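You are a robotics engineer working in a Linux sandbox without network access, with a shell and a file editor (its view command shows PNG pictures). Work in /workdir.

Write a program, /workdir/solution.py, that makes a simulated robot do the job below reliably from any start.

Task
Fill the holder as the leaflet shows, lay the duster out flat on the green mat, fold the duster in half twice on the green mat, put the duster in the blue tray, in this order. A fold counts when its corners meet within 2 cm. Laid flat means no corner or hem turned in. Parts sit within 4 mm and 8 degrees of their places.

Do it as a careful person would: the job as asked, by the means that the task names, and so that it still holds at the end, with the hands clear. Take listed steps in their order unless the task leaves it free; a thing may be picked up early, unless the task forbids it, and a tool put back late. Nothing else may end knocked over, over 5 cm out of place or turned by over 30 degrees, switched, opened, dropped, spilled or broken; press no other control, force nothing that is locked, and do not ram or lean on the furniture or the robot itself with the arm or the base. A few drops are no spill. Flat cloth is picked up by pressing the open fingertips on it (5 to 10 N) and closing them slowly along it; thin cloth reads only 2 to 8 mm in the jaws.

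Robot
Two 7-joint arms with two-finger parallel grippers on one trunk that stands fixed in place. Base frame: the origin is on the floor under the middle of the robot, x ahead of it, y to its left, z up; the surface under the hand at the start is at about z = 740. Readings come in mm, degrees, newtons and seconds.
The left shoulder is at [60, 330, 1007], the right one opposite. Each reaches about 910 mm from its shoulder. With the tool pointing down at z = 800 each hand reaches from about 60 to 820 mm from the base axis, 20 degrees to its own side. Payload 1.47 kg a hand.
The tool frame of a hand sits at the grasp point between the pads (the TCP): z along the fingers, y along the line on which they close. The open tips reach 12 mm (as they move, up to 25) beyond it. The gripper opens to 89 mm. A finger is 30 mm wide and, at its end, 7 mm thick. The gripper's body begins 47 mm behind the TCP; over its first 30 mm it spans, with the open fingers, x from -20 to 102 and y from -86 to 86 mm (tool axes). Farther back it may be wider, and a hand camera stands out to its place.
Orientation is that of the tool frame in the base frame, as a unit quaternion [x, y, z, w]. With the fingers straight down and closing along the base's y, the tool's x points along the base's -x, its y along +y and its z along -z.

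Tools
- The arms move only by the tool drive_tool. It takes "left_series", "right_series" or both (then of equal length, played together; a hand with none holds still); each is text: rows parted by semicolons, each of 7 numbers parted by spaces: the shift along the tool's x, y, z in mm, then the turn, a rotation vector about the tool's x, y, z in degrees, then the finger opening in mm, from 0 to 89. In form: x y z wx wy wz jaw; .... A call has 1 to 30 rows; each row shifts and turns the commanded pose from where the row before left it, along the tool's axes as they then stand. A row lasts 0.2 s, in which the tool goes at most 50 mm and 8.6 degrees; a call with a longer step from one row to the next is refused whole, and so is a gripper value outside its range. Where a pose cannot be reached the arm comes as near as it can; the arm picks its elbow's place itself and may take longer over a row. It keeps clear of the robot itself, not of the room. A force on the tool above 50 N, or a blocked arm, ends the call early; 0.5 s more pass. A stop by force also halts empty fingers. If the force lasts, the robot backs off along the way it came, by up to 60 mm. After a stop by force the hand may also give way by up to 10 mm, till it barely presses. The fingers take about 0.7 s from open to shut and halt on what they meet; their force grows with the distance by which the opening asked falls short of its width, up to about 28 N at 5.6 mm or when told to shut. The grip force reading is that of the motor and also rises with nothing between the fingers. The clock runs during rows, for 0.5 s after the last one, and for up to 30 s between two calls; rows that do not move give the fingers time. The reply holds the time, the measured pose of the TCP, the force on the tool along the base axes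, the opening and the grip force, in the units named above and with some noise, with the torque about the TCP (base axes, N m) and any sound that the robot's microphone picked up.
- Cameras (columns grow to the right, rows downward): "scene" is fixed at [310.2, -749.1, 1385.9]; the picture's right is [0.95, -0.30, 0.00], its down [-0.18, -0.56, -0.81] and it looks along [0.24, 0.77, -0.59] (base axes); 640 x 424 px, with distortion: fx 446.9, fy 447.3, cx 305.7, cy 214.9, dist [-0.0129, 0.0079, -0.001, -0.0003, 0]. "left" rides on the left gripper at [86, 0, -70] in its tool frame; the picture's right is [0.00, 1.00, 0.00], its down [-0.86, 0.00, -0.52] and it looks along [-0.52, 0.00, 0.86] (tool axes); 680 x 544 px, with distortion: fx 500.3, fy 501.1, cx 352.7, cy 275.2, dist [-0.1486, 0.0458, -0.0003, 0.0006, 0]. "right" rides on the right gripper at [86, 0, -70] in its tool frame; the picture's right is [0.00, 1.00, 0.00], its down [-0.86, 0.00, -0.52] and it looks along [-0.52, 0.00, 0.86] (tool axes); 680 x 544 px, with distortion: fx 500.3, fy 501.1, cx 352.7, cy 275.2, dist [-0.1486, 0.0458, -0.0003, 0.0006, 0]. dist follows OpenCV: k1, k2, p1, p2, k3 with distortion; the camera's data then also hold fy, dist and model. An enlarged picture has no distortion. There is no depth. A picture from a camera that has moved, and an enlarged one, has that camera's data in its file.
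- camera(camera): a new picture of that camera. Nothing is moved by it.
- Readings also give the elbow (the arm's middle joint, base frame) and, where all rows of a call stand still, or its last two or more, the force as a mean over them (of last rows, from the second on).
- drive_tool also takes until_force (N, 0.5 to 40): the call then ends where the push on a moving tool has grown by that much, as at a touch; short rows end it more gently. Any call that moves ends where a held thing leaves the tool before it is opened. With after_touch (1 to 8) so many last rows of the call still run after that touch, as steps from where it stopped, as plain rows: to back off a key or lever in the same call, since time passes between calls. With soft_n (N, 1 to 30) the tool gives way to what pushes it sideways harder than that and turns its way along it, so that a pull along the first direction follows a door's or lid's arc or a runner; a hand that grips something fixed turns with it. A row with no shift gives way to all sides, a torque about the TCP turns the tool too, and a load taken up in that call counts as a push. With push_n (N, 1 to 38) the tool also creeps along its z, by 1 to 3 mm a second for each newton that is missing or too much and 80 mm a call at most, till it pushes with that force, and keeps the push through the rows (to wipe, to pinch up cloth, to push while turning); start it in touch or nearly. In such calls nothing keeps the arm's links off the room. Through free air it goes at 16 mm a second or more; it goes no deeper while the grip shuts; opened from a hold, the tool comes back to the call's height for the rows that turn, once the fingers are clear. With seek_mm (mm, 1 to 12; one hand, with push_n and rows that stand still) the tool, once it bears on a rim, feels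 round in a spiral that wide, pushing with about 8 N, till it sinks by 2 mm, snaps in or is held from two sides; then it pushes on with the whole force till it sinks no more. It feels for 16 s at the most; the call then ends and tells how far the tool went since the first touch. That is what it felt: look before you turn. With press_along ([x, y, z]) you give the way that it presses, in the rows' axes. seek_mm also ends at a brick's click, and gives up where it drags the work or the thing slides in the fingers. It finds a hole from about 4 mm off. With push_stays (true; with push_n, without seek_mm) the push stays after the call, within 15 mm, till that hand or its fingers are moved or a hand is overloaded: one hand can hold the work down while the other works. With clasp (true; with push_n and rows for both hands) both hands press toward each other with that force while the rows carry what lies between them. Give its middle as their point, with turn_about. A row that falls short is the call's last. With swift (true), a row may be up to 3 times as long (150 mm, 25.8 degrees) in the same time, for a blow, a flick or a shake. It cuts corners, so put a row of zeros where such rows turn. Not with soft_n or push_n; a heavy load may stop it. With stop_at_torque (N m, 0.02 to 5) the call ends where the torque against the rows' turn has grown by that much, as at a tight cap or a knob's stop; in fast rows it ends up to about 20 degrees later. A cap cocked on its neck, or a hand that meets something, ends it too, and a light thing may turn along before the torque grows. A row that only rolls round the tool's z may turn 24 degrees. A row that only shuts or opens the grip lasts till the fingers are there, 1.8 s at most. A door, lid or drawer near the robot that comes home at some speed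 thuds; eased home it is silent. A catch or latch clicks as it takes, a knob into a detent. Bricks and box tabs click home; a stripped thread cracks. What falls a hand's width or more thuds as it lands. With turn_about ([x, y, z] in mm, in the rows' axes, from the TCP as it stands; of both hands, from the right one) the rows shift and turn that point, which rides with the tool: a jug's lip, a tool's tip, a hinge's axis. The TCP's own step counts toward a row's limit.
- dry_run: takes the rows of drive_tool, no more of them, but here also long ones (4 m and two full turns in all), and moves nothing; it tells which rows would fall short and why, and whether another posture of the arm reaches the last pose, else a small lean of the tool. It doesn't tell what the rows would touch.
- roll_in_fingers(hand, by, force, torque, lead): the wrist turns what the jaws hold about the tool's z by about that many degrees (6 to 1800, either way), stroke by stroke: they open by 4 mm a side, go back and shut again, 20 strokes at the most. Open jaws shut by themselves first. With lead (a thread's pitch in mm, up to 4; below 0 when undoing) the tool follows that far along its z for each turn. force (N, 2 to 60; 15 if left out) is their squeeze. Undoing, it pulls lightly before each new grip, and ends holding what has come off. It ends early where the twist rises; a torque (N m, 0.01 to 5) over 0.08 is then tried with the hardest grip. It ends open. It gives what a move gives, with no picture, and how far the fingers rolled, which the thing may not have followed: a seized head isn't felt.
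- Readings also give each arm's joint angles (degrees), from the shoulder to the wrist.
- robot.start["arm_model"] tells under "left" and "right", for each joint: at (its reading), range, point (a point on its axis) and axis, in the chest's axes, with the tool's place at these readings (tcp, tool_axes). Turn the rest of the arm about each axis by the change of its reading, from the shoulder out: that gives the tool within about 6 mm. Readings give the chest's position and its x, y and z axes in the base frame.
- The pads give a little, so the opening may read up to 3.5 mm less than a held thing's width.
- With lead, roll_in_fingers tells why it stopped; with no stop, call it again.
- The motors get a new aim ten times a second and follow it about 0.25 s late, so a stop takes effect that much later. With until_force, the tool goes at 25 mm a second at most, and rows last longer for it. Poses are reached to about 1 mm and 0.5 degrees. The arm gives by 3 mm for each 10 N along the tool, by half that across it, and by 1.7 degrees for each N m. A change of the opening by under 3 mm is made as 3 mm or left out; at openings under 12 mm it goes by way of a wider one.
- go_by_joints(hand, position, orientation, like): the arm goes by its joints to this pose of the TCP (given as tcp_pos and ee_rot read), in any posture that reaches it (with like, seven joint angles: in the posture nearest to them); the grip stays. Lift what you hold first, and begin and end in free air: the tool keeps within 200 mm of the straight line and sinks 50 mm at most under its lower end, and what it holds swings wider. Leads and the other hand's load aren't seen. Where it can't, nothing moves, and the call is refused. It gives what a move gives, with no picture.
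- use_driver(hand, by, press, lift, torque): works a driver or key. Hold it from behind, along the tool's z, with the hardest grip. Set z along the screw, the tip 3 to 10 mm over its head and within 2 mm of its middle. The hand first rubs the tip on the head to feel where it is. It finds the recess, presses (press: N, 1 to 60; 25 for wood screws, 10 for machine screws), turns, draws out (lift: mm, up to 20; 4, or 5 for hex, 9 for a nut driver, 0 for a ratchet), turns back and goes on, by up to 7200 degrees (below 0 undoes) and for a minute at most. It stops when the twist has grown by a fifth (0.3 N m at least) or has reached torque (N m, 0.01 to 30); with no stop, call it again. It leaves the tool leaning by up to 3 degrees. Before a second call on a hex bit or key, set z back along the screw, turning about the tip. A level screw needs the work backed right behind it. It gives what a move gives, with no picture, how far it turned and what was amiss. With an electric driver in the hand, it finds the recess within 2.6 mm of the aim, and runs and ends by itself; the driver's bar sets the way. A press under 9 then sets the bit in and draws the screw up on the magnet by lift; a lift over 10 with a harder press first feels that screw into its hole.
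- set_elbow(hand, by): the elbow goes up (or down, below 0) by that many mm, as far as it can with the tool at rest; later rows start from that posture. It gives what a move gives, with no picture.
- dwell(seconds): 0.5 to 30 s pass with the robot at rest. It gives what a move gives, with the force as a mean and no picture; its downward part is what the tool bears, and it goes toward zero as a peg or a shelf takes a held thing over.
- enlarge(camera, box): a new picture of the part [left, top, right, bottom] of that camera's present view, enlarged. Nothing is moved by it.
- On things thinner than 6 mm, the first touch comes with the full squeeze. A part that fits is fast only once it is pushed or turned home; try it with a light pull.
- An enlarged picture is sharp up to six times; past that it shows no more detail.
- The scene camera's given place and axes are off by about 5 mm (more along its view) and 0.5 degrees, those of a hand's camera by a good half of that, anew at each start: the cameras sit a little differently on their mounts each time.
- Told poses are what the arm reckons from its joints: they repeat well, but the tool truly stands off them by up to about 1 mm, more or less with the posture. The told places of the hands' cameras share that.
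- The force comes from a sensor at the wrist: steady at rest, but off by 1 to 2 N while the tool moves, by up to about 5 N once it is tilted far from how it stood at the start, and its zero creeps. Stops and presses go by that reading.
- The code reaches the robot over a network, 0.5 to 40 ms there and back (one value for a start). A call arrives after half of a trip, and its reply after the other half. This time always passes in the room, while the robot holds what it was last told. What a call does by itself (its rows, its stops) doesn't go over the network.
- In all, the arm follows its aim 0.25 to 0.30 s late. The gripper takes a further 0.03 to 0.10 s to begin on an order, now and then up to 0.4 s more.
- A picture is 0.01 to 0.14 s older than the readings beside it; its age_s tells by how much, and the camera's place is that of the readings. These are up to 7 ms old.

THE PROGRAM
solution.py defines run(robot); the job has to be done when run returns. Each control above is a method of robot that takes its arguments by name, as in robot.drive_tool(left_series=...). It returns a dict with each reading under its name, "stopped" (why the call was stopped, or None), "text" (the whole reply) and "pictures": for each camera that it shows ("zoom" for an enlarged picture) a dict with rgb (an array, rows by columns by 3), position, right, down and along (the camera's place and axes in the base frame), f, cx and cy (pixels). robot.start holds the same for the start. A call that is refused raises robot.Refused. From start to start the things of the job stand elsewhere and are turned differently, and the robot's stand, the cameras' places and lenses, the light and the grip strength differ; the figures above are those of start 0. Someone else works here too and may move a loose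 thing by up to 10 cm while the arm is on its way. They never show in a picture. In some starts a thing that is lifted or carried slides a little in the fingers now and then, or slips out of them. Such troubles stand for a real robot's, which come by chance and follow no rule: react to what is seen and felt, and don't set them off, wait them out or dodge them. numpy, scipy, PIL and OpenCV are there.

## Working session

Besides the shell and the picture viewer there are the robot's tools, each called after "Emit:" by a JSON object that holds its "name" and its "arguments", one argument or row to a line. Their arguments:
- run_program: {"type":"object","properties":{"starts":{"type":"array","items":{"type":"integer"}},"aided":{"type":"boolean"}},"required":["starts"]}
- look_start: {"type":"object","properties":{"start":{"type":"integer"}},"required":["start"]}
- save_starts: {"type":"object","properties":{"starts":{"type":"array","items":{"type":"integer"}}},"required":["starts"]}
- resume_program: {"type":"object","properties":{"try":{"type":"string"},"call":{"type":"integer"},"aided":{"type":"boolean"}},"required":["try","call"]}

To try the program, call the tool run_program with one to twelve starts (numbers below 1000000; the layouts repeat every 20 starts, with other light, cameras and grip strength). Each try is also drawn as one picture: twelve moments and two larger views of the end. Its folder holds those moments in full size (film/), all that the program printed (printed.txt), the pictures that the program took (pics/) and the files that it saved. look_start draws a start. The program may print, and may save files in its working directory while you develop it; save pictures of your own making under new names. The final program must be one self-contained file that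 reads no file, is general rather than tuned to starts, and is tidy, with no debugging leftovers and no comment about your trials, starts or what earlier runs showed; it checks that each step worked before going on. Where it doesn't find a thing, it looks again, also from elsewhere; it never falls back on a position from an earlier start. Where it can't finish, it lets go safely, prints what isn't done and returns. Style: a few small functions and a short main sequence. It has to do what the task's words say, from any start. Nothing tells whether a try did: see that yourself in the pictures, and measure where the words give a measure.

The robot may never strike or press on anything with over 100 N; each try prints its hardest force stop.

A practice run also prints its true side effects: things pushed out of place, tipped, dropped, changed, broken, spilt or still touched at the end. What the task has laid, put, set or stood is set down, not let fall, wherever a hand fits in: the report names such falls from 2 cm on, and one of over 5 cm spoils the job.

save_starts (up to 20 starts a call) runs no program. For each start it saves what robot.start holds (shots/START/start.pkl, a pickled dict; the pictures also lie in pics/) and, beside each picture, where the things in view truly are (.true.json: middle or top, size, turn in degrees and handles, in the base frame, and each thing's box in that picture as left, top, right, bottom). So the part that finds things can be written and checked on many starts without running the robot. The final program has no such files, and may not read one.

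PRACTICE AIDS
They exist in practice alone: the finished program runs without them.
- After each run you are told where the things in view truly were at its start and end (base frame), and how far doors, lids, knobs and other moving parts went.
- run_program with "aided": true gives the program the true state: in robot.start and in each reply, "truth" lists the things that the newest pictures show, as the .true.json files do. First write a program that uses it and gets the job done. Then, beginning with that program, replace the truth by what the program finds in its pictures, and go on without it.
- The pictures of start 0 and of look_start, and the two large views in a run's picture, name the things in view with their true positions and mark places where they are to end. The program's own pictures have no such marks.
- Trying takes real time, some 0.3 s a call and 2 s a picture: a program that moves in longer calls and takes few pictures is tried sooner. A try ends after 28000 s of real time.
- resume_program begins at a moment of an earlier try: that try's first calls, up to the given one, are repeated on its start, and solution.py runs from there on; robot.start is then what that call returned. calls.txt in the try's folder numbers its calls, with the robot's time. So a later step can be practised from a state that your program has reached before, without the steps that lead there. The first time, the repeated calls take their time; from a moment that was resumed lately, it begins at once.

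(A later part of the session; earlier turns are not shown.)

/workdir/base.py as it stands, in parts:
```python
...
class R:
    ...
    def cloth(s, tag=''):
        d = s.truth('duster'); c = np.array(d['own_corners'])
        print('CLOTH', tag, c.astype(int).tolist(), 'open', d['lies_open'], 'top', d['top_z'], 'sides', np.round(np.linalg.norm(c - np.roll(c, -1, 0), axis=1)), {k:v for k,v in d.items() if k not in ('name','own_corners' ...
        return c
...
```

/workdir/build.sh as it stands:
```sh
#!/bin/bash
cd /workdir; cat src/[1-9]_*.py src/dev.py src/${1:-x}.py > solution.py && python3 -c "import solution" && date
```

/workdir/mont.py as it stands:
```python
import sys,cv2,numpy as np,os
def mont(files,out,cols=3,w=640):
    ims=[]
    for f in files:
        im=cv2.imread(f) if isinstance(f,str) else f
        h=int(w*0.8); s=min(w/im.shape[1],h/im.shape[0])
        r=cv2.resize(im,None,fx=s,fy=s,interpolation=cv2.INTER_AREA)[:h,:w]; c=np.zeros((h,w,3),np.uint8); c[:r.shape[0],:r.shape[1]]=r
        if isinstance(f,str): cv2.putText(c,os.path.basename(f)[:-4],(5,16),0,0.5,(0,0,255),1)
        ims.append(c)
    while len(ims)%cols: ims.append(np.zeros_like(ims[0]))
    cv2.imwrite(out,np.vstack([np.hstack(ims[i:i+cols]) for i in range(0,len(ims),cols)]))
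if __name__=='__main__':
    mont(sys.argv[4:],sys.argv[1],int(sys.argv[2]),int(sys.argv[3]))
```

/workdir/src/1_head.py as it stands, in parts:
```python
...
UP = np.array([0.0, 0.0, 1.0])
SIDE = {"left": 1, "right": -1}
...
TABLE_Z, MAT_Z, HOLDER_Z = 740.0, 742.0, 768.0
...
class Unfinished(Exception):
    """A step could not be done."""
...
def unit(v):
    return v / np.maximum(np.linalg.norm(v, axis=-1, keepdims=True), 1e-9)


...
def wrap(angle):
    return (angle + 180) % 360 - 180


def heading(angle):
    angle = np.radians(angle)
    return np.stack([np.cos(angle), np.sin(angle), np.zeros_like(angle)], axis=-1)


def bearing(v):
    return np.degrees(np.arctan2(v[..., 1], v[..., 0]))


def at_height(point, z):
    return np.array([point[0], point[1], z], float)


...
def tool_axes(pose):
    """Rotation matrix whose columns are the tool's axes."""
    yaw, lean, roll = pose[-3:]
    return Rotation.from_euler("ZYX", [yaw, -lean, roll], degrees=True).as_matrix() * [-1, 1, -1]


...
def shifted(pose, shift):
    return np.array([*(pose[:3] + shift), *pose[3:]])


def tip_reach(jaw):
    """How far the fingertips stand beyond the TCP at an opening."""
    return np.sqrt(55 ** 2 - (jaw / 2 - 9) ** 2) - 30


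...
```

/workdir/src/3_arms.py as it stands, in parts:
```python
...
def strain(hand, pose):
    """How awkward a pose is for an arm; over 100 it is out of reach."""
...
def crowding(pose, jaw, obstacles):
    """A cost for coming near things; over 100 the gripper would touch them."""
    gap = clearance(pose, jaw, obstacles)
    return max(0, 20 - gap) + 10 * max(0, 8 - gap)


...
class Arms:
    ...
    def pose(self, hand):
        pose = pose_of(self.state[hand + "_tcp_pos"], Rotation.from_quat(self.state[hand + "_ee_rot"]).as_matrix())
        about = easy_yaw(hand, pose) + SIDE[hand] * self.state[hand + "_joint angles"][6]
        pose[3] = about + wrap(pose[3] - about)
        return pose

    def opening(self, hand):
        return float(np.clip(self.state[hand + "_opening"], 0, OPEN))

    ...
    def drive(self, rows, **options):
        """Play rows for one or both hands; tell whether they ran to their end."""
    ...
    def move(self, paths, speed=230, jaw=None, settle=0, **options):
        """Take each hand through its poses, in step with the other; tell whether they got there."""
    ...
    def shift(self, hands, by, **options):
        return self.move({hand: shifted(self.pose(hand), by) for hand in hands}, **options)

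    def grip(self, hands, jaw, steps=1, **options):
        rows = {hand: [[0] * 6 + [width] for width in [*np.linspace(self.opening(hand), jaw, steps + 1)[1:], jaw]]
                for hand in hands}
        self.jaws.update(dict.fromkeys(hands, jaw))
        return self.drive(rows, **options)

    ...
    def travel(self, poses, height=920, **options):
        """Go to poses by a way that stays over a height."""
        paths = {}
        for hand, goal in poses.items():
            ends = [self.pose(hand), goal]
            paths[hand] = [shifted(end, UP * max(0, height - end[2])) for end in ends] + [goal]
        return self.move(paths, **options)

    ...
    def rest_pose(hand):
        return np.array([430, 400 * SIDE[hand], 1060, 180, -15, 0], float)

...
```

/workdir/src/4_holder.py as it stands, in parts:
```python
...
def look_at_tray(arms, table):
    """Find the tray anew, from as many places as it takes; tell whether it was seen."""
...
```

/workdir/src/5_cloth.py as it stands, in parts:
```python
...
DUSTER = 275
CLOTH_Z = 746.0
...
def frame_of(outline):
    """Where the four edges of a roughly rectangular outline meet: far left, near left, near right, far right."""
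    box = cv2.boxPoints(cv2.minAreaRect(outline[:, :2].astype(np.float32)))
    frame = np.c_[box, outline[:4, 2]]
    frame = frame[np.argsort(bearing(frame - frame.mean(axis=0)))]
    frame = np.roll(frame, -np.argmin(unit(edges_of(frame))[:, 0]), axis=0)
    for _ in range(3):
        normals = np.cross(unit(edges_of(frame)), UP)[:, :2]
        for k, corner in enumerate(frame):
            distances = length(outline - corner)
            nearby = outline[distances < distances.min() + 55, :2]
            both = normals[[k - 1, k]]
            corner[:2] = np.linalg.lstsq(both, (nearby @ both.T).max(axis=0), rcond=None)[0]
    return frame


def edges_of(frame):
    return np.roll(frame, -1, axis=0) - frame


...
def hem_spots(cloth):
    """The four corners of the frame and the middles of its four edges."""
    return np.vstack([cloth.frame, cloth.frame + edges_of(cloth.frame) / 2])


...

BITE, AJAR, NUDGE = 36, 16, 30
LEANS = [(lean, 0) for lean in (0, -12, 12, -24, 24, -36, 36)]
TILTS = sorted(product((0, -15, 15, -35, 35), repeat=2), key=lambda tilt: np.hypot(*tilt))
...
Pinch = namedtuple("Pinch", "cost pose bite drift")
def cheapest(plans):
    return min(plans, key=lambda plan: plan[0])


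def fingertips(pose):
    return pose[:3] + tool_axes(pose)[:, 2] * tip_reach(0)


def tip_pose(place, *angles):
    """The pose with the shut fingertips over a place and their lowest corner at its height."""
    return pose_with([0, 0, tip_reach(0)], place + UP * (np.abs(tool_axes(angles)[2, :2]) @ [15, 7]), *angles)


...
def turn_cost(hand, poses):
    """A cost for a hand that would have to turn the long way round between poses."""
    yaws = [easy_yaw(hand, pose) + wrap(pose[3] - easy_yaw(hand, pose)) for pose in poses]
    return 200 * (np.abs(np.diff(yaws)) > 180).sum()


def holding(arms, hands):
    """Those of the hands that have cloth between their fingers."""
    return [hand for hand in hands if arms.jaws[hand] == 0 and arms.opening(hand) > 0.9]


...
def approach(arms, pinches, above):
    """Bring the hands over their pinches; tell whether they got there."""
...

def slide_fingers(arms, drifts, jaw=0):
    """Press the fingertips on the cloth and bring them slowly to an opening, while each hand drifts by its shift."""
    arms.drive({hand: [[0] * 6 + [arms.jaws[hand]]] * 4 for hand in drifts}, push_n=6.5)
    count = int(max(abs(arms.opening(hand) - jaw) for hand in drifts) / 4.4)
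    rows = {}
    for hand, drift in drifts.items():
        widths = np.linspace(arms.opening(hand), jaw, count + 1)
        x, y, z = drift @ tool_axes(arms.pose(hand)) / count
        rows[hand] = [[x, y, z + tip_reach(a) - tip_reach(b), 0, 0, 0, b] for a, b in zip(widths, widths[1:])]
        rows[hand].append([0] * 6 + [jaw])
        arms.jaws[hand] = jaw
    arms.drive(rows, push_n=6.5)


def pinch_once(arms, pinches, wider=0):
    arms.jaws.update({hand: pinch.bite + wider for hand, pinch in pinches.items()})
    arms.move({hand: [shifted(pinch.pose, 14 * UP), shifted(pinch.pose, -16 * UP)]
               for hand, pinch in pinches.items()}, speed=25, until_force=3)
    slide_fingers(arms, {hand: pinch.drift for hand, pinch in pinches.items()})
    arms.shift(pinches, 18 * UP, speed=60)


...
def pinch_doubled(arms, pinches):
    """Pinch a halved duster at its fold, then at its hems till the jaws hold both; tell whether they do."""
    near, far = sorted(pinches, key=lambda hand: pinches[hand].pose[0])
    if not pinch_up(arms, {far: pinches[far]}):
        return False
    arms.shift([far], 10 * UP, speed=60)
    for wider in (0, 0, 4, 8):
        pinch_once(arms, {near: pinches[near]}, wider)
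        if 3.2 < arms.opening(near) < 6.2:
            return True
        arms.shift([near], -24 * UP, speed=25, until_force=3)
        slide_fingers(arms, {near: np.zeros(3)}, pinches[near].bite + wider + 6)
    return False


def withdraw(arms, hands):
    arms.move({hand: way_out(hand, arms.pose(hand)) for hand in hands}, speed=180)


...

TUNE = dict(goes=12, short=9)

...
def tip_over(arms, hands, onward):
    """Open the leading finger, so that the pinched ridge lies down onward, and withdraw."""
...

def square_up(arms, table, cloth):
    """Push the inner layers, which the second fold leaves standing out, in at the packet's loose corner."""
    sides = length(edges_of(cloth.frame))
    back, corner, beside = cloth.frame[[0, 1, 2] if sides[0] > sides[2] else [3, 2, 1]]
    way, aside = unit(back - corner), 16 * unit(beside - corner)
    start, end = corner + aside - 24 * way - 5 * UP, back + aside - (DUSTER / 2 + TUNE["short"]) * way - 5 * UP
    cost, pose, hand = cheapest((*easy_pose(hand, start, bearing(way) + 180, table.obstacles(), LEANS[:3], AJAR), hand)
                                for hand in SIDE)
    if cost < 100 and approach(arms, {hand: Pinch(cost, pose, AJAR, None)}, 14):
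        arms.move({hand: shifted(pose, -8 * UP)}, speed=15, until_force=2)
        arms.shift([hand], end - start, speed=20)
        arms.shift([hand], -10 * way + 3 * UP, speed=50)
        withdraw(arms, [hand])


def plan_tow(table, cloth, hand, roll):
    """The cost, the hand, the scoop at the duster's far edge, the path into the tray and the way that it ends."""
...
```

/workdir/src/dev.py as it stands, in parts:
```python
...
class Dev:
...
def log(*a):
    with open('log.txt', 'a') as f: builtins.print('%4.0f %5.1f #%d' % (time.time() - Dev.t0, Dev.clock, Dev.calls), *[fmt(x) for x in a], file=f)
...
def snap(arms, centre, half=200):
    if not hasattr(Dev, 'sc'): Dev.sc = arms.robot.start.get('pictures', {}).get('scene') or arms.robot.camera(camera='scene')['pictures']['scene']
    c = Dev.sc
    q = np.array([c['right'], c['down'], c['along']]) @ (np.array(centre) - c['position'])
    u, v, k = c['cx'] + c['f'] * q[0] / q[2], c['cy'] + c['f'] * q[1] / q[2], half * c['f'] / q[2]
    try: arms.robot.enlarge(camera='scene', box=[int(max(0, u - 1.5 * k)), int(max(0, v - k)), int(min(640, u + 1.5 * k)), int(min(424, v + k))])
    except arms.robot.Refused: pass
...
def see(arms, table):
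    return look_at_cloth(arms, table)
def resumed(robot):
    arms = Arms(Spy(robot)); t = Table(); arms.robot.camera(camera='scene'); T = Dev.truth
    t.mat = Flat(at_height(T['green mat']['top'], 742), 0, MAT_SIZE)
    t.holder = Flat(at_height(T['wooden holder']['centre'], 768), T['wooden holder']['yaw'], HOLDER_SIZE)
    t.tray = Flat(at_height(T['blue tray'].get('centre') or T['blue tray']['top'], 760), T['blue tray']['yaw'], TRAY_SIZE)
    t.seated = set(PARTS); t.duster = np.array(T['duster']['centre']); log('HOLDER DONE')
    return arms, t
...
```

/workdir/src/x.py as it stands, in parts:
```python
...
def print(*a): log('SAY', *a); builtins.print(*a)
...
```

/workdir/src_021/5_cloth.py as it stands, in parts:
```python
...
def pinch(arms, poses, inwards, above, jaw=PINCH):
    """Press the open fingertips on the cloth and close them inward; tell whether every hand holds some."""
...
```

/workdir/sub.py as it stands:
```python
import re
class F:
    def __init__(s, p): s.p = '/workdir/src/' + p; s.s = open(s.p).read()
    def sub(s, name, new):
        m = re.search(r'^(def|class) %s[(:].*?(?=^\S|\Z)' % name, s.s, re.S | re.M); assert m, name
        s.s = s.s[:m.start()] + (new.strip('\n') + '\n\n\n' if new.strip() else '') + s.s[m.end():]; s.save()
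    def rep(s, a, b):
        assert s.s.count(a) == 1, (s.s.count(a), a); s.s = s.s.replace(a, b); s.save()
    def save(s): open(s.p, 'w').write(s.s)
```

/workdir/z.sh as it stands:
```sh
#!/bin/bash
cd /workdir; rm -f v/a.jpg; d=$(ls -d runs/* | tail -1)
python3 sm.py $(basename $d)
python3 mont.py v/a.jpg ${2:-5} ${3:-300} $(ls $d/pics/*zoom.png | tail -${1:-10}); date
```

View /workdir/v/a.jpg

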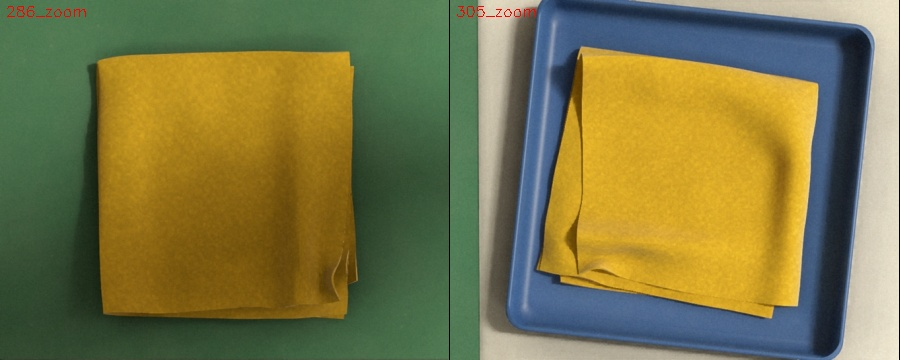

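```bash
cd /workdir && grep -B6 -A8 "HELD (3.1" runs/041_start44/log.txt | cut -c1-130; grep -A22 ">> put_away" runs/042_start44/log.txt | cut -c1-130
```

```text
 194 378.1 #34   mv r [305.7,51.4,918.8,179.7,-24.0,0.0] F [0.4,0.6,-0.3] w 3.90 q [-18,-36,80,136,22,41,48]
 196 378.1 #35 SAY hang [[-50,17,-126],[-59,5,-132],[-56,4,-138],[-59,-5,-112]] (3.10 3.90)
 216 382.6 #36   mv l [222.9,110.3,931.7,-77.6,20.5,-32.2] F [-0.1,-2.7,1.2] w 2.90 q [-7,-32,29,152,46,85,96]
 216 382.6 #36   mv r [219.4,-7.3,925.7,-102.6,-20.8,-32.2] F [-0.1,-0.6,-0.1] w 3.90 q [29,-17,13,145,47,65,-68]
 238 386.6 #37   mv l [420.4,113.2,778.6,-89.8,23.8,0.3] F [0.2,-2.0,2.7] w 3.10 q [-10,11,36,145,46,21,73]
 238 386.6 #37   mv r [419.2,-7.8,776.5,-90.2,-23.7,-0.3] F [-0.1,0.7,1.0] w 3.90 q [26,18,14,135,48,19,-96]
 238 386.6 #37 HELD (3.10 3.90) 101 
 244 388.1 #38   mv l [435.0,112.8,778.2,-90.1,23.8,0.5] F [0.5,-1.8,0.8] w 32.00 q [-9,13,34,143,42,21,75]
 244 388.1 #38   mv r [433.1,-7.7,776.2,-90.3,-23.9,-0.1] F [0.1,0.3,0.3] w 32.00 q [25,19,13,133,47,20,-96]
 248 389.9 #39   mv l [439.7,112.9,785.3,-90.0,23.8,0.3] F [0.4,-1.6,0.5] w 32.00 q [-9,13,34,142,41,23,76]
 248 389.9 #39   mv r [439.3,-7.9,784.4,-90.3,-23.9,-0.1] F [0.1,0.3,0.3] w 32.00 q [26,18,12,132,45,22,-94]
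 251 391.9 #40   mv l [439.9,223.3,899.7,-90.0,23.9,0.4] F [0.0,-1.7,0.6] w 32.00 q [-17,-11,21,142,36,52,71]
 251 391.9 #40   mv r [438.7,-117.6,900.5,-90.3,-24.0,-0.1] F [0.0,0.4,0.4] w 32.00 q [19,-6,2,139,34,43,-93]
 251 391.9 #40 ACT fold_second None
 254 396.1 #41   mv l [274.9,51.8,1106.0,179.8,-31.1,-0.2] F [1.0,0.5,-0.1] w 88.90 q [14,-51,37,135,8,66,43]
 254 413.1 #12 >> put_away
 257 416.4 #13   mv l [432.0,400.7,1061.2,179.7,-15.2,0.1] F [0.7,-0.2,-0.6] w 88.90 q [4,-33,-14,135,-6,62,-6]
 257 416.4 #13   mv r [325.0,-240.9,1105.9,179.9,-31.1,0.1] F [0.7,0.3,0.0] w 88.90 q [-8,-70,19,150,17,68,2]
 259 416.4 #14 fit_flat (pic3) blue ([417.0,-241.0,760.0] -6 (190 190)) -> (([418.2,-241.8,760.6] -6.00 (190 190)) 0.89)
 259 416.4 #14 see_tray (pic3) -> ([418.2,-241.8,760.6] -6.00 (190 190))
 263 421.4 #15   mv l [430.3,400.5,1061.5,180.0,-15.1,-0.2] F [0.8,0.3,-0.2] w 88.90 q [4,-33,-13,135,-6,62,-6]
 263 421.4 #15   mv r [442.2,56.5,801.7,-88.3,-0.2,-30.1] F [0.0,-1.2,0.3] w 49.90 q [25,46,18,80,6,79,-53]
 263 421.4 #15 approach {right:(-52.16 [442.6,55.1,770.5,-88.4,0.0,-30.0] 50 [-23.5,-0.6,0.0])} 30 -> True
 265 423.4 #16   mv r [442.6,54.5,776.9,-88.2,0.0,-29.7] F [-0.4,-0.9,0.6] w 49.90 q [25,48,18,81,5,76,-54] until_force
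 265 423.4 #16   mv touch
 266 424.8 #17   mv r [442.9,54.5,774.8,-88.4,-0.2,-29.1] F [2.9,-1.0,4.3] w 50.40 q [25,48,18,82,5,75,-54] push_n
 275 427.7 #18   mv r [414.4,54.0,768.8,-88.6,-0.1,-29.7] F [3.6,-1.2,5.3] w 9.90 q [25,45,19,89,6,71,-53] push_n
 278 428.7 #19   mv r [411.8,53.8,784.3,-88.6,0.0,-29.9] F [0.0,-1.0,-0.6] w 9.90 q [25,43,19,90,6,73,-53]
 278 428.7 #19 pinch_up {right:(-52.16 [442.6,55.1,770.5,-88.4,0.0,-30.0] 50 [-23.5,-0.6,0.0])} -> True
 295 433.1 #20   mv r [440.3,-55.9,806.3,179.3,-0.1,0.1] F [-0.1,-0.1,-0.6] w 8.80 q [41,14,-5,128,2,37,35]
 309 437.2 #21   mv r [414.0,-293.5,779.5,174.3,-0.0,0.0] F [-0.1,0.3,-0.1] w 8.80 q [24,1,-18,152,1,26,11]
 309 437.2 #21 HELD (8.80)  
 313 438.6 #22   mv r [412.8,-304.9,779.5,174.3,-0.0,0.0] F [0.1,0.2,-0.4] w 32.00 q [23,1,-19,153,1,26,9]
 314 439.6 #23   mv r [412.5,-310.8,787.8,174.3,-0.0,0.0] F [-0.1,-0.1,-0.6] w 32.00 q [23,-1,-20,153,-1,28,9]
 316 441.6 #24   mv r [412.2,-421.4,900.2,174.4,0.0,-0.1] F [0.1,0.0,-0.3] w 32.00 q [16,-18,-30,144,-11,52,0]
 318 443.7 #25   mv l [429.9,399.7,1060.1,180.0,-15.1,-0.2] F [0.8,0.2,0.0] w 88.90 q [4,-33,-13,136,-6,62,-6]
 318 443.7 #25   mv r [326.0,-239.9,1105.4,179.8,-30.9,0.4] F [0.5,0.6,0.1] w 88.90 q [21,-64,5,150,-9,66,26]
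 320 443.7 #26 fit_flat (pic4) blue ([420.0,-241.0,760.0] -6 (190 190)) -> (([418.4,-242.0,760.6] -5.94 (190 190)) 0.87)
```

```bash
cd /workdir && cat > src/q.py <<'EOF'
def run(robot):
    arms, table = resumed(robot)
    try:
        arms.jaws = dict.fromkeys(SIDE, 0)
        ridge = np.mean([fingertips(arms.pose(h)) for h in SIDE], axis=0); log('SAY', ridge)
        arms.shift(SIDE, -14 * UP, speed=20, until_force=3); log('SAY', fingertips(arms.pose('left')))
        arms.grip(SIDE, 22, steps=3); withdraw(arms, SIDE)
        arms.travel({h: arms.rest_pose(h) + [0, 250, 0, 0, 0, 0] for h in SIDE}); snap(arms, ridge + [-50, -30, 0], 60)
        log('ACT', 'fold_sq'); Dev.last = 'fold'; cloth = see(arms, table)
        hand = 'right'; cost, hand, scoop, path, onward = plan_tow(table, cloth, hand, -30)
        g = tip_pose(at_height(ridge + [10, 0, 0], 750), scoop.pose[3], 0, 0)
        approach(arms, {hand: Pinch(0, g, 36, 0)}, 30)
        arms.move({hand: g}, speed=25, until_force=2); snap(arms, ridge + [-50, -30, 0], 60)
        ws = np.linspace(36, 0, 9); x, y, z = np.array([-11, 0, 0]) @ tool_axes(g) / 8
        arms.drive({hand: [[x, y, z + tip_reach(a) - tip_reach(b), 0, 0, 0, b] for a, b in zip(ws, ws[1:])] + [[0] * 7]}); arms.jaws[hand] = 0
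        arms.shift([hand], 18 * UP, speed=60); snap(arms, ridge + [-50, -30, 0], 60); log('SAY', arms.opening(hand))
        arms.move({hand: path}, speed=70); snap(arms, table.tray.centre, 80)
        table.duster = fingertips(arms.pose(hand)) - 45 * onward
        tip_over(arms, [hand], onward); log('ACT', 'put'); Dev.last = 'fold'; cloth = see(arms, table)
    except Exception:
        import traceback; log(traceback.format_exc()[-600:])
    log('DONE')
EOF
./build.sh q
```

```text
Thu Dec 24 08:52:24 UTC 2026
```

Emit:
{"name": "resume_program", "arguments": {
  "try": "041_start44",
  "call": 228,
  "aided": true
}}

```text
start 44: the program ran to its end; ended at 426 s after 26 calls; force stops 0; side effects: none; picture: runs/043_start44/film.png
truly, at the start (base frame, mm): wooden holder middle [714.0, -63.0, 753.0], turned -91.0 degrees; spray bottle middle [408.0, -44.0, 799.0], turned 8.0 degrees; glue stick middle [516.0, -1.0, 786.0], turned 122.0 degrees; grease pot middle [472.0, 84.0, 766.0], turned 133.0 degrees; oil bottle middle [512.0, -69.0, 791.0], turned 103.0 degrees; nozzle tube middle [342.0, 30.0, 774.0], turned -104.0 degrees; duster middle [462.0, 377.0, 758.0], its own corners [[560.0, 432.0, 741.0], [527.0, 371.0, 775.0], [385.0, 333.0, 741.0], [382.0, 424.0, 755.0]], 23% lying open; green mat top [447.0, 52.0, 742.0], turned -90.0 degrees; blue tray top [418.0, -242.0, 744.0], turned -96.0 degrees; blue tray middle [418.0, -242.0, 751.0], turned -96.0 degrees; leaflet middle [868.0, 36.0, 873.0], turned -89.0 degrees
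truly, at the end (base frame, mm): wooden holder middle [714.0, -63.0, 753.0], turned -91.0 degrees; spray bottle middle [717.0, 29.0, 806.0], turned 38.0 degrees; glue stick middle [716.0, -17.0, 793.0], turned 162.0 degrees; grease pot middle [715.0, -65.0, 773.0], turned 122.0 degrees; oil bottle middle [712.0, -119.0, 798.0], turned 143.0 degrees; nozzle tube middle [711.0, -160.0, 781.0], turned -71.0 degrees; duster middle [415.0, -234.0, 748.0], its own corners [[364.0, -170.0, 761.0], [356.0, -164.0, 752.0], [357.0, -161.0, 750.0], [352.0, -172.0, 752.0]], 26% lying open; green mat top [447.0, 52.0, 742.0], turned -90.0 degrees; blue tray top [417.0, -243.0, 744.0], turned -96.0 degrees; blue tray middle [417.0, -243.0, 751.0], turned -96.0 degrees
```

```bash
cd /workdir && ./z.sh 6 3 450
```

```text
== 043_start44 pokes 0 seats 0 ups 0 stops 0 notes 0; end 337s
!SAY [419.3,52.6,755.7]
!SAY [420.9,103.3,755.1]
>fold_sq 26 #10 p1 d[5,3,7,4] e[143,144,145,140] GAP 24 [[3,-1,2],[22,-8,5],[7,6,13]]
!SAY 2.90
(2.9)>put 26 #25 p2 d[3,4,4,2] e[142,141,138,144] GAP 16 [[-1,-3,2],[-5,-11,2],[7,-9,11]]
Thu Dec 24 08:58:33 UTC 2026
```

View /workdir/v/a.jpg

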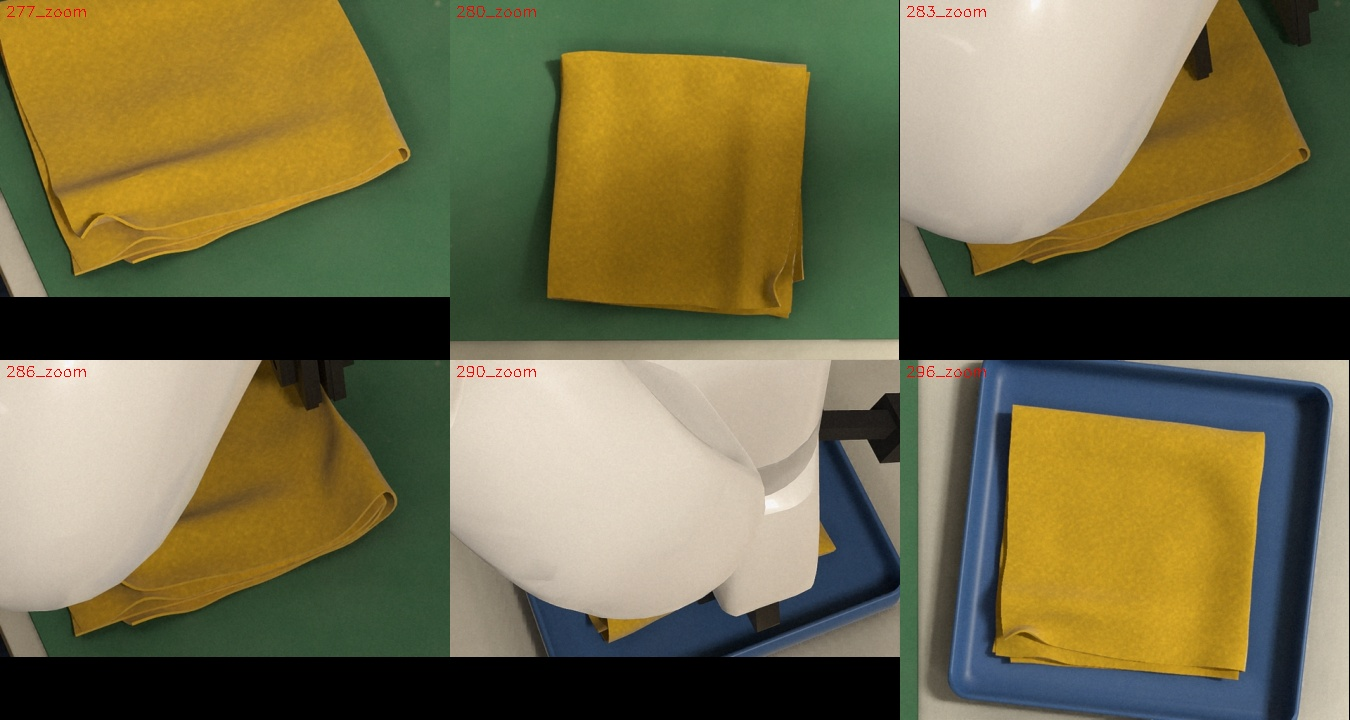

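```bash
cd /workdir && grep -E "SEEN|mv r" runs/043_start44/log.txt | cut -c1-170 | sed -E 's/ q \[.*//; s/flaws.*frame//' | head -14; grep SEEN runs/041_start44/log.txt | tail -1 | sed 's/flaws.*frame//'; sed -n 1,75p src/4_holder.py
```

```text
 238 388.8 #3   mv r [419.2,-7.5,775.3,-90.2,-23.7,-0.4] F [-0.2,0.3,1.9] w 3.90
 243 390.4 #4   mv r [419.2,-7.9,775.2,-90.3,-24.1,-0.1] F [0.3,0.1,0.6] w 22.10
 246 392.6 #5   mv r [419.2,-118.1,899.9,-90.0,-23.9,-0.2] F [0.0,0.1,0.3] w 22.10
 249 397.2 #6   mv r [430.5,-148.8,1060.0,180.0,-14.9,-0.1] F [0.3,0.3,-0.2] w 22.10
 253 401.6 #9   mv r [429.8,-399.4,1060.8,-179.9,-15.3,0.1] F [0.3,0.4,-0.2] w 88.90
 255 401.6 #10 SEEN p1 area 0.26  [[442,121],[299,131],[288,-13],[433,-18]]
 259 406.1 #12   mv r [430.5,53.1,803.9,-93.6,0.0,-0.2] F [0.1,-0.3,-0.2] w 35.90
 260 407.9 #13   mv r [429.3,51.8,774.6,-93.7,-0.1,-0.1] F [-0.1,0.0,-0.2] w 35.90
 267 410.3 #15   mv r [419.0,52.4,776.0,-93.7,-0.2,0.1] F [1.1,0.2,2.9] w 2.90
 271 411.2 #16   mv r [418.5,52.1,792.4,-93.7,-0.1,-0.1] F [-0.4,0.0,-0.6] w 2.90
 296 415.3 #18   mv r [433.5,-82.4,809.6,177.1,-0.3,-0.0] F [-0.1,-0.1,-0.3] w 2.90
 322 419.1 #19   mv r [413.7,-294.3,780.7,174.0,-0.3,0.1] F [0.1,1.7,1.4] w 2.90
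 328 420.4 #21   mv r [412.0,-308.3,779.7,173.9,-0.1,-0.0] F [-0.1,0.1,-0.4] w 31.70
 330 421.4 #22   mv r [410.7,-314.3,787.8,173.9,-0.1,-0.0] F [0.1,-0.1,-0.5] w 31.70
 255 396.1 #42 SEEN p3 area 0.26  [[442,123],[299,123],[294,-17],[442,-17]]
# ---------------------------------------------------------------- what is on the table

UPRIGHT = [UP]
FALLEN = [-UP, *heading(np.arange(0, 360, 12))]


class Table:
    """Where the rigid things were last seen."""

    def __init__(self):
        self.mat = self.tray = self.holder = self.duster = None
        self.stances = {}
        self.seated, self.handled = set(), set()
        self.heap = np.zeros((0, 3))
        self.trailed = np.zeros(3)
        self.goes, self.nudged = 0, False

    def hole(self, part):
        return self.holder.centre + part.hole * heading(self.holder.yaw)

    def stance(self, part):
        return Stance(self.hole(part) - HOLE_DEPTH * UP, UP) if part in self.seated else self.stances.get(part)

    def spots(self, centre, half):
        """Places on the table round a centre, clear of the duster."""
        spots = grid(at_height(centre, MAT_Z), half, 3).reshape(-1, 3)
        room, _ = cKDTree(self.heap[:, :2]).query(spots[:, :2])
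        return spots[(spots[:, 0] > self.near_edge()) & (room > 18)]

    def near_edge(self):
        return self.mat.centre[0] - MAT_SIZE[0] / 2 - 22

    def obstacles(self, but=None):
        """A cloud of points on all that the hands must not touch while they handle a part, or else the duster."""
        clouds = [self.heap] if but else []
        for flat, depth in ((self.holder, 24), (self.tray, 16)):
            half = np.divide(flat.size, 2)
            block = box_points(((-half[0], half[0]), (-half[1], half[1]), (-depth, 2)), 8)
            walls = block[(np.abs(block[:, :2]) > half - 1).any(axis=1) | (flat is self.holder)]
            clouds.append(flat.centre + walls @ [heading(flat.yaw), heading(flat.yaw + 90), UP])
        for part in PARTS:
            stance = self.stance(part)
            if stance and part != but:
                clouds += [stance.foot + stance.axis * level + ring(stance.axis, 16) * radius
                           for low, high, wide, narrow, _ in part.bands
                           for level, radius in np.linspace((low, wide), (high, narrow), int((high - low) / 8) + 2)]
        return np.vstack(clouds)

    def see_holder(self, pictures):
        if self.holder:
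            search = (self.holder.centre, 130, self.holder.yaw + np.arange(-60, 61, 4))
        else:
            search = (at_height(self.mat.centre, HOLDER_Z), 390, np.arange(0, 360, 4))
        flat, score = find_flat(pictures, "wood", HOLDER_SIZE, *search, holes_of(PARTS))
        guesses = [flat, self.holder or flat._replace(yaw=flat.yaw + 180)]
        fits = [fit_flat(pictures, "wood", guess, holes_of(set(PARTS) - self.seated)) for guess in guesses]
        flat, share = max(fits, key=lambda fit: fit[1])
        found = share > 0.25 and (score > 0.3 or bool(self.seated))
        self.holder = flat if found else self.holder
        return found

    def see_square(self, pictures, colour, size, z, rim=np.inf):
        flat, score = find_flat(pictures, colour, size, np.array([720, -100, z]), 510, np.arange(-45, 45, 3), rim=rim)
        return fit_flat(pictures, colour, flat)[0] if score > 0.55 else None

    def see_tray(self, pictures):
        tray = self.see_square(pictures, "blue", TRAY_SIZE, TABLE_Z + 20, 16)
        self.tray = tray or self.tray
        return tray

    def see_part(self, pictures, part, spots):
        stance, score = find_part(pictures, part, spots, UPRIGHT)
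        if score < 0.5 or part in self.handled:
            stance, score = max((stance, score), find_part(pictures, part, spots[::2], FALLEN), key=lambda fit: fit[1])
        self.stances[part] = stance if score > 0.35 else None
```

```bash
cd /workdir && python3 - <<'EOF'
from sub import F
f = F('5_cloth.py')
f.sub('square_up', '')
f.sub('slide_fingers', '''
def slide_fingers(arms, drifts, jaw=0, **options):
    """Bring the fingers slowly to an opening with their tips at one height, while each hand drifts by its shift."""
    count = int(max(abs(arms.opening(hand) - jaw) for hand in drifts) / 4.4) or 1
    rows = {}
    for hand, drift in drifts.items():
        widths = np.linspace(arms.opening(hand), jaw, count + 1)
        x, y, z = drift @ tool_axes(arms.pose(hand)) / count
        rows[hand] = [[x, y, z + tip_reach(a) - tip_reach(b), 0, 0, 0, b] for a, b in zip(widths, widths[1:])]
        rows[hand].append([0] * 6 + [jaw])
        arms.jaws[hand] = jaw
    arms.drive(rows, **options)


def rub_fingers(arms, drifts, jaw=0):
    """Slide the fingers while they press on the cloth."""
    arms.drive({hand: [[0] * 6 + [arms.jaws[hand]]] * 4 for hand in drifts}, push_n=PRESS)
    slide_fingers(arms, drifts, jaw, push_n=PRESS)
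''')
f.rep("    slide_fingers(arms, {hand: pinch.drift", "    rub_fingers(arms, {hand: pinch.drift")
f.rep("        slide_fingers(arms, {near:", "        rub_fingers(arms, {near:")
f.rep("BITE, AJAR, NUDGE = 36, 16, 30", "BITE, AJAR, NUDGE = 36, 16, 30\nPRESS = 6.5")
f.sub('plan_tow', '''
def plan_tow(table, cloth, hand, flip):
    """The cost, the hand, its grasp on the duster's far edge, the path into the tray and the way that it ends."""
    obstacles, edge = table.obstacles(), hem_spots(cloth)[7]
    outward = np.cross(unit(edges_of(cloth.frame)[3]), UP)
    onward = max(heading(table.tray.yaw + np.arange(0, 360, 90)), key=lambda way: way @ (table.tray.centre - table.mat.centre))
    goal = at_height(table.tray.centre, CLOTH_Z + 9) + onward * (DUSTER / 4 - 13)
    grasp = tip_pose(edge - 8 * outward + (tip_reach(BITE) - tip_reach(0)) * UP, bearing(outward) + flip, 0, 0)
    turn, place, path = wrap(bearing(onward) - bearing(outward)), edge - 19 * outward + 28 * UP, []
    for share in (0.33, 0.66, 0.9):
        place = place + 20 * heading(bearing(outward) + (share - 0.16) * turn)
        path.append(tip_pose(place, grasp[3] + share * turn, 0, 0))
    path += [tip_pose(goal + up * UP - back * onward, grasp[3] + turn, 0, 0) for back, up in ((165, 35), (95, 35), (25, 15), (0, 0))]
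    cost = max(strain(hand, pose) + crowding(pose, BITE, obstacles[obstacles[:, 2] > HOLDER_Z - 4]) for pose in path)
    cost += strain(hand, grasp) + crowding(grasp, BITE, obstacles) + turn_cost(hand, [grasp, *path])
    return cost, hand, Pinch(cost, grasp, BITE, -11 * outward), path, onward
''')
f.sub('put_away', '''
def put_away(arms, table, cloth, level):
    """Take the folded duster by its fold, with the fingertips at a level over the mat, and tow it into the tray."""
    if not look_at_tray(arms, table):
        raise Unfinished("the blue tray was not found")
    cost, hand, nip, path, onward = cheapest(plan_tow(table, cloth, *how) for how in product(SIDE, (-90, 90)))
    if cost < 150 and approach(arms, {hand: nip}, 25):
        arms.move({hand: shifted(nip.pose, (MAT_Z + level - CLOTH_Z) * UP)}, speed=25, until_force=2)
        slide_fingers(arms, {hand: nip.drift})
        arms.shift([hand], 18 * UP, speed=60)
        if holding(arms, [hand]):
            arms.move({hand: path}, speed=70)
            table.duster = fingertips(arms.pose(hand)) - 45 * onward
        tip_over(arms, [hand], onward)
        look_at_tray(arms, table)
''')
f.rep(", short=9)", ")")
m = F('6_main.py')
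m.rep("""    for _ in range(3):
        put_away(arms, table, cloth)""", """    for level in (7, 5, 2, 0):
        put_away(arms, table, cloth, level)""")
EOF
python3 -c "
import numpy as np
t=lambda j: np.sqrt(55**2-(j/2-9)**2)-30
print(t(0),t(36))"
python3 sm.py 034 -q | sed -E 's/!NOTE guard[^!>]*//g; s/ own\[.*//; s/ d\[.*//; s/!STOP +\((left|right) hand\): the held thing left the tool/!LOST/g; s/ #[0-9]+ p/ p/' | tr '\n' ' ' | sed -E 's/== /\n/g; s/pokes[^;]*;//g' | cut -c1-520
```

```text
24.258639865002145 24.258639865002145

034_start101  end 1519s 24 >D 47 >S 49 >S* 61 >S 84 >S 99 >w3 98 >w0 99 p38 f[4,5,7,7,-2,-3,-5,-3] >fold_first 51 p39 >fold_second 28 p40 28 p46 >S False >S False >S 54 >S False >S 96 >w0 87 >S 94 !LOST >w3 86 >w0 90 >S 94 p57 f[13,4,16,8,0,2,0,4] !SAY Not done (dev time): lay the duster flat, fold it once, fold it twice, put it in the tray. 
034_start102  end 1560s 21 >S False >D 29 >S 58 >S 96 >w0 97 >S 98 >w3 86 >S 95 >w1 85 >S 87 >w2 93 >S 93 >w2 95 >w1 91 >w0 91 >w5 92 p49 f[5,8,4,8,2,6,2,6] >fold_first 53 p50 53 p56 >S 54 >S* 82 >S 97 >w3 46 >D 34 !SAY Not done (dev time): lay the duster flat, fold it once, fold it twice, put it in the tray. 
034_start103  end 1546s 23 >D 35 >S 57 >S 94 >w0 97 >S 97 >w0 98 p34 f[3,8,5,4,-3,-2,-3,0] >fold_first 50 p35 >fold_second 32 p36 32 p42 >D 45 >S 90 >w3 89 >S 96 >w0 98 >S 98 >w3 98 >w0 100 p53 f[1,5,3,3,0,-3,-2,-3] >fold_first 51 p54 >fold_second 32 p55 32 p61 >D 45 !SAY Not done (dev time): lay the duster flat, fold it once, fold it twice, put it in the tray. 
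034_start106  end 1595s 21 >D 34 >S 85 >w0 96 !LOST >w1 83 >S 100 >w0 101 p35 f[5,3,4,3,-4,-4,-1,-4] >fold_first 51 p36 >fold_second 27 p37 27 p43 >S False >S False >S 58 >S 55 >S 87 >w0 96 >w1 95 >w3 95 >S 101 >w0 101 >w3 102 p55 f[4,2,4,2,-3,-3,-2,-3] >fold_first 52 p56 >fold_second 26 p57 26 p63 >S False >S 30 !SAY Not done (dev time): lay the duster flat, fold it once, fold it twice, put it in the tray. 
034_start107  end 1520s 23 >S False >D 37 >S 62 !miss >S 63 >S 99 >w0 100 p33 f[3,3,5,2,-3,-6,-4,0] >fold_first 52 p34 >fold_second 28 p35 28 p41 >S False >S False >S 69 >S 78 >S 84 >w3 89 >S 97 >w3 100 >w0 95 p51 f[5,5,6,5,-3,2,-4,2] >fold_first 51 p52 51 p58 >S 50 >S* 67 >S 98 p64 f[18,4,11,7,-4,-5,0,-5] !SAY Not done (dev time): lay the duster flat, fold it once, fold it twice, put it in the tray. 
034_start109  end 1534s 22 >D 46 >S 96 >w3 91 >w0 93 >w2 93 >S 87 >w3 87 >w0 93 >w2 94 >S 97 >w0 98 >w3 98 >w2 98 p53 f[4,4,7,3,-2,-5,0,-2] >fold_first 50 p54 >fold_second 27 p55 27 p61 >S False >S False >S 28 >S False >S False >D 20 >S False >S 32 >S 67 !SAY Not done (dev time): lay the duster flat, fold it once, fold it twice, put it in the tray. 
034_start110  end 1565s 25 >D 31 >S 73 >S 79 >S 93 >w2 82 >S 94 >w1 89 >w0 95 >w2 96 >D 36 >S 56 >S 73 >S 87 >w0 91 >w3 92 >w1 92 >S 94 >w3 44 >S 92 >w0 93 >w2 94 >S !SAY Not done (the duster would not lie flat): lay the duster flat, fold it once, fold it twice, put it in the 
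034_start112  end 1600s 24 >S False >D 42 >S 91 >w3 92 >w0 87 >w1 90 >w5 90 >w7 83 !LOST >S 97 >w2 97 >w0 93 >w3 94 p40 f[7,5,8,7,0,2,0,4] >fold_first 50 p41 >fold_second 29 p42 29 p48 >S False >S False >S False >D 34 >S False >S 48 >S 51 >S* 50 >S* 50 >S* 46 >S* 46 !SAY Not done (dev time): lay the duster flat, fold it once, fold it twice, put it in the tray. 
034_start113  end 1520s 23 >D 47 !STOP  (left hand): the arm was blocked (arm near the robot's body) >S 71 !LOST >S 98 >w0 99 p32 f[3,4,4,1,-3,-6,-3,2] >fold_first 51 p33 >fold_second 28 p34 28 p40 >S False >S False !LOST >S 51 >S 51 >S* 90 >w3 97 >S 97 >w3 98 >w0 91 >S 98 >w3 100 p53 f[4,4,2,1,-3,-3,-2,1] >fold_first 51 p54 51 p60 >S 59 !SAY Not done (dev time): lay the duster flat, fold it once, fold it twice, put it in the tray. 
034_start114  end 1531s 23 >S False >D 31 >S 79 >S 86 >w0 86 >w3 85 >w4 95 >w2 96 p39 f[5,3,5,2,3,1,-1,1] >fold_first 49 p40 >fold_second 29 p41 29 p47 >D 39 >S 60 >S 95 >w0 95 >w2 96 p55 f[4,2,5,3,-4,0,-2,0] >fold_first 49 p56 >fold_second 31 p57 31 p63 >D 52 >S 64 >S 83 p69 f[19,30,10,19,33,2,33,2] !SAY Not done (dev time): lay the duster flat, fold it once, fold it twice, put it in the tray. 
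034_start116  end 1536s 22 >D 49 >S 89 !LOST >w0 !STOP  (right hand): the force on the tool passed its limit at 50 N (the readings are from after the stop) 34 >D 46 >S 91 >w0 92 >w3 91 >w1 93 >S 95 >w0 96 >w3 96 >S 95 >w3 97 >w1 97 >S 95 >w0 97 p47 f[5,2,4,1,-2,-4,-4,-4] >fold_first 49 p48 >fold_second 30 p49 30 p55 >S False >D 62 >S 63 >S 70 >S 80 p62 f[20,10,22,20,31,8,31,8] !SAY Not done (dev time): lay the duster flat, fold it once, fold it twice, put it in the tray. 
034_start119  end 1534s 23 >S False >D 33 >S 44 >S 46 !LOST >S* 37 >S False >S 52 >S 94 >w3 95 >w0 89 >w1 90 !LOST >S 98 >w3 96 >w0 97 p43 f[3,3,4,7,-4,-4,-1,0] >fold_first 51 p44 >fold_second 34 p45 34 p51 >D 36 >S 53 !LOST >S 50 !SAY Not done (dev time): lay the duster flat, fold it once, fold it twice, put it in the tray. 
```

```bash
cd /workdir && python3 - <<'EOF'
from sub import F
f = F('5_cloth.py')
f.rep("edge - 8 * outward + (tip_reach(BITE) - tip_reach(0)) * UP", "edge - 8 * outward")
EOF
cat > t17.py <<'EOF'
import sys, glob, re
args = []
for d in sorted(glob.glob(f'runs/{sys.argv[1]}*')):
    L = open(d + '/log.txt').read().split('\n'); prev = None; blk = []
    for l in L:
        blk.append(l)
        if 'SEEN' in l:
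            w = l.split('SEEN')[1].split(); cur = (int(w[0][1:]), float(w[2]))
            if prev and any('ACT wipe' in b for b in blk) and cur[1] < prev[1] - 0.045:
                print(d[5:], prev, cur, [b.split('ACT ')[1] for b in blk if 'ACT' in b]); args += [d[5:], f'{prev[0]}-{cur[0]}']
                if len(sys.argv) > 2 and f'{d[14:]}:{prev[0]}' in sys.argv:
                    k = [i for i, b in enumerate(blk) if 'approach' in b][0]
                    for b in blk[k + 1:]:
                        if 'ACT' in b: break
                        print('   ', re.sub(r' q \[[^]]*\]', '', b[12:])[:130])
            prev = cur; blk = []
EOF
python3 t17.py 034 | cut -c1-80
```

```text
034_start101 (48, 0.96) (50, 0.87) ['wipe0 None']
034_start101 (54, 0.94) (55, 0.86) ['wipe3 None']
034_start102 (34, 0.98) (35, 0.86) ['wipe3 None']
034_start102 (36, 0.95) (38, 0.85) ['wipe1 None']
034_start102 (62, 0.97) (63, 0.46) ['wipe3 None']
034_start106 (28, 0.96) (30, 0.83) ['wipe1 None']
034_start107 (50, 1.0) (51, 0.95) ['wipe0 None']
034_start109 (39, 0.96) (40, 0.91) ['wipe3 None']
034_start110 (35, 0.93) (37, 0.82) ['wipe2 None']
034_start110 (38, 0.94) (40, 0.89) ['wipe1 None']
034_start110 (56, 0.94) (57, 0.44) ['wipe3 None']
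034_start112 (29, 0.92) (30, 0.87) ['wipe0 None']
034_start112 (32, 0.9) (33, 0.83) ['wipe7 None']
034_start113 (49, 0.98) (51, 0.91) ['wipe0 None']
034_start116 (27, 0.89) (28, 0.34) ['wipe0 None']
034_start119 (38, 0.95) (39, 0.89) ['wipe0 None']
```

```bash
cd /workdir && python3 t17.py 034 102:34 102:62 116:27 106:28 | grep -v "^034_start1\(01\|07\|09\|1[0239]\)"; python3 pk.py 8 200 034_start101 48 50 54-55 034_start102 34-36 38 62-63 034_start106 28 30 034_start107 50-51 034_start109 39-40 034_start110 35 37 56-57 034_start112 29-30 034_start113 49 51 034_start116 27-28 034_start119 38-39
```

```text
034_start102 (34, 0.98) (35, 0.86) ['wipe3 None']
    187   mv l [450.7,-85.0,768.4,90.1,-0.0,-0.2] F [-0.2,0.0,0.7] w 15.50 until_force
    187   mv r [586.7,-234.5,773.2,-132.5,-0.1,0.0] F [0.0,0.0,-0.3] w 16.50 until_force
    187   mv touch
    188   mv l [451.5,-85.6,768.0,90.2,-0.1,-0.1] F [-3.0,1.7,11.0] w 15.50 push_n press_along push_stays
    189   mv r [632.9,-277.1,769.8,-132.2,-0.0,-0.4] F [-2.4,2.5,-0.4] w 16.50
    190   mv r [634.5,-277.3,768.4,-132.2,-0.1,-0.3] F [-4.5,1.9,6.8] w 16.80 push_n press_along
    191   mv l [452.1,24.2,893.1,89.8,-0.2,-0.0] F [0.4,0.2,0.2] w 15.50
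    191   mv r [559.4,-388.0,896.0,-132.5,-0.2,-0.1] F [0.5,0.0,-0.6] w 16.50
034_start102 (36, 0.95) (38, 0.85) ['wipe1 None']
034_start102 (62, 0.97) (63, 0.46) ['wipe3 None']
    396   mv l [445.7,-83.2,768.2,90.0,-0.1,0.1] F [0.3,-0.4,0.7] w 16.50 until_force
    396   mv r [583.2,-234.2,772.8,-132.6,-0.1,0.2] F [0.4,0.6,-0.6] w 15.50 until_force
    396   mv touch
    397   mv l [446.6,-84.1,768.0,90.0,-0.2,0.0] F [-1.5,1.8,10.3] w 16.50 push_n press_along push_stays
    398   mv r [627.3,-274.3,769.9,-132.4,0.1,-0.3] F [-2.0,2.9,-0.4] w 15.50
    399   mv r [627.9,-275.3,768.4,-132.4,-0.0,-0.4] F [-4.0,3.1,6.7] w 15.80 push_n press_along
    400   mv l [446.4,26.4,893.9,90.2,0.1,0.1] F [-0.1,-0.3,0.3] w 16.50
    400   mv r [559.7,-385.9,896.9,-132.5,-0.0,-0.1] F [0.1,0.5,-0.3] w 15.20
034_start106 (28, 0.96) (30, 0.83) ['wipe1 None']
    133   mv l [417.7,30.3,773.8,-141.5,-0.3,-0.2] F [0.2,0.1,-0.2] w 16.30 until_force
    133   mv r [520.4,-111.5,768.8,179.7,0.2,0.0] F [-0.1,0.0,1.2] w 15.60 until_force
    133   mv touch
    134   mv r [521.8,-110.9,768.4,-179.9,-0.2,-0.1] F [-2.5,-1.8,11.0] w 15.60 push_n press_along push_stays
    135   mv l [371.3,86.6,772.3,-141.9,0.0,1.2] F [6.3,-8.7,-0.6] w 17.90
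    136   mv l [372.0,87.3,768.9,-141.9,-0.1,1.1] F [3.1,-4.8,8.8] w 17.70 push_n press_along
    137   mv l [369.5,91.1,849.8,-141.5,0.1,0.1] F [0.1,0.3,-0.8] w 16.30
    137   mv r [520.3,-110.0,850.4,-179.8,-0.0,-0.1] F [0.1,0.2,0.4] w 15.60
    137   STOP stopped in row 3 (left hand): the held thing left the tool; the commanded pose is now the measured one
034_start116 (27, 0.89) (28, 0.34) ['wipe0 None']
    113   mv l [598.3,51.3,774.6,-48.3,0.2,0.3] F [0.2,0.2,0.0] w 16.40 until_force
    113   mv r [481.5,-79.8,768.3,179.9,0.2,0.2] F [-0.2,0.1,0.7] w 16.40 until_force
    113   mv touch
    114   mv r [482.2,-79.4,768.0,179.9,-0.0,0.0] F [-2.8,-0.8,11.6] w 16.40 push_n press_along push_stays
    115   mv l [655.9,99.6,769.2,-48.7,0.1,-1.0] F [-6.4,-5.2,1.2] w 15.60
    116   mv l [656.6,99.9,768.7,-48.7,0.0,-0.9] F [-8.7,-4.8,6.2] w 16.00 push_n press_along
    117   mv l [654.5,99.1,843.0,-48.9,-0.2,-1.2] F [-3.0,-2.4,0.0] w 14.80
    117   mv r [486.0,-75.6,841.0,180.0,-0.7,-0.5] F [3.5,2.8,-0.2] w 16.00
    117   STOP stopped in row 3 (left hand): the held thing left the tool; the commanded pose is now the measured one
```

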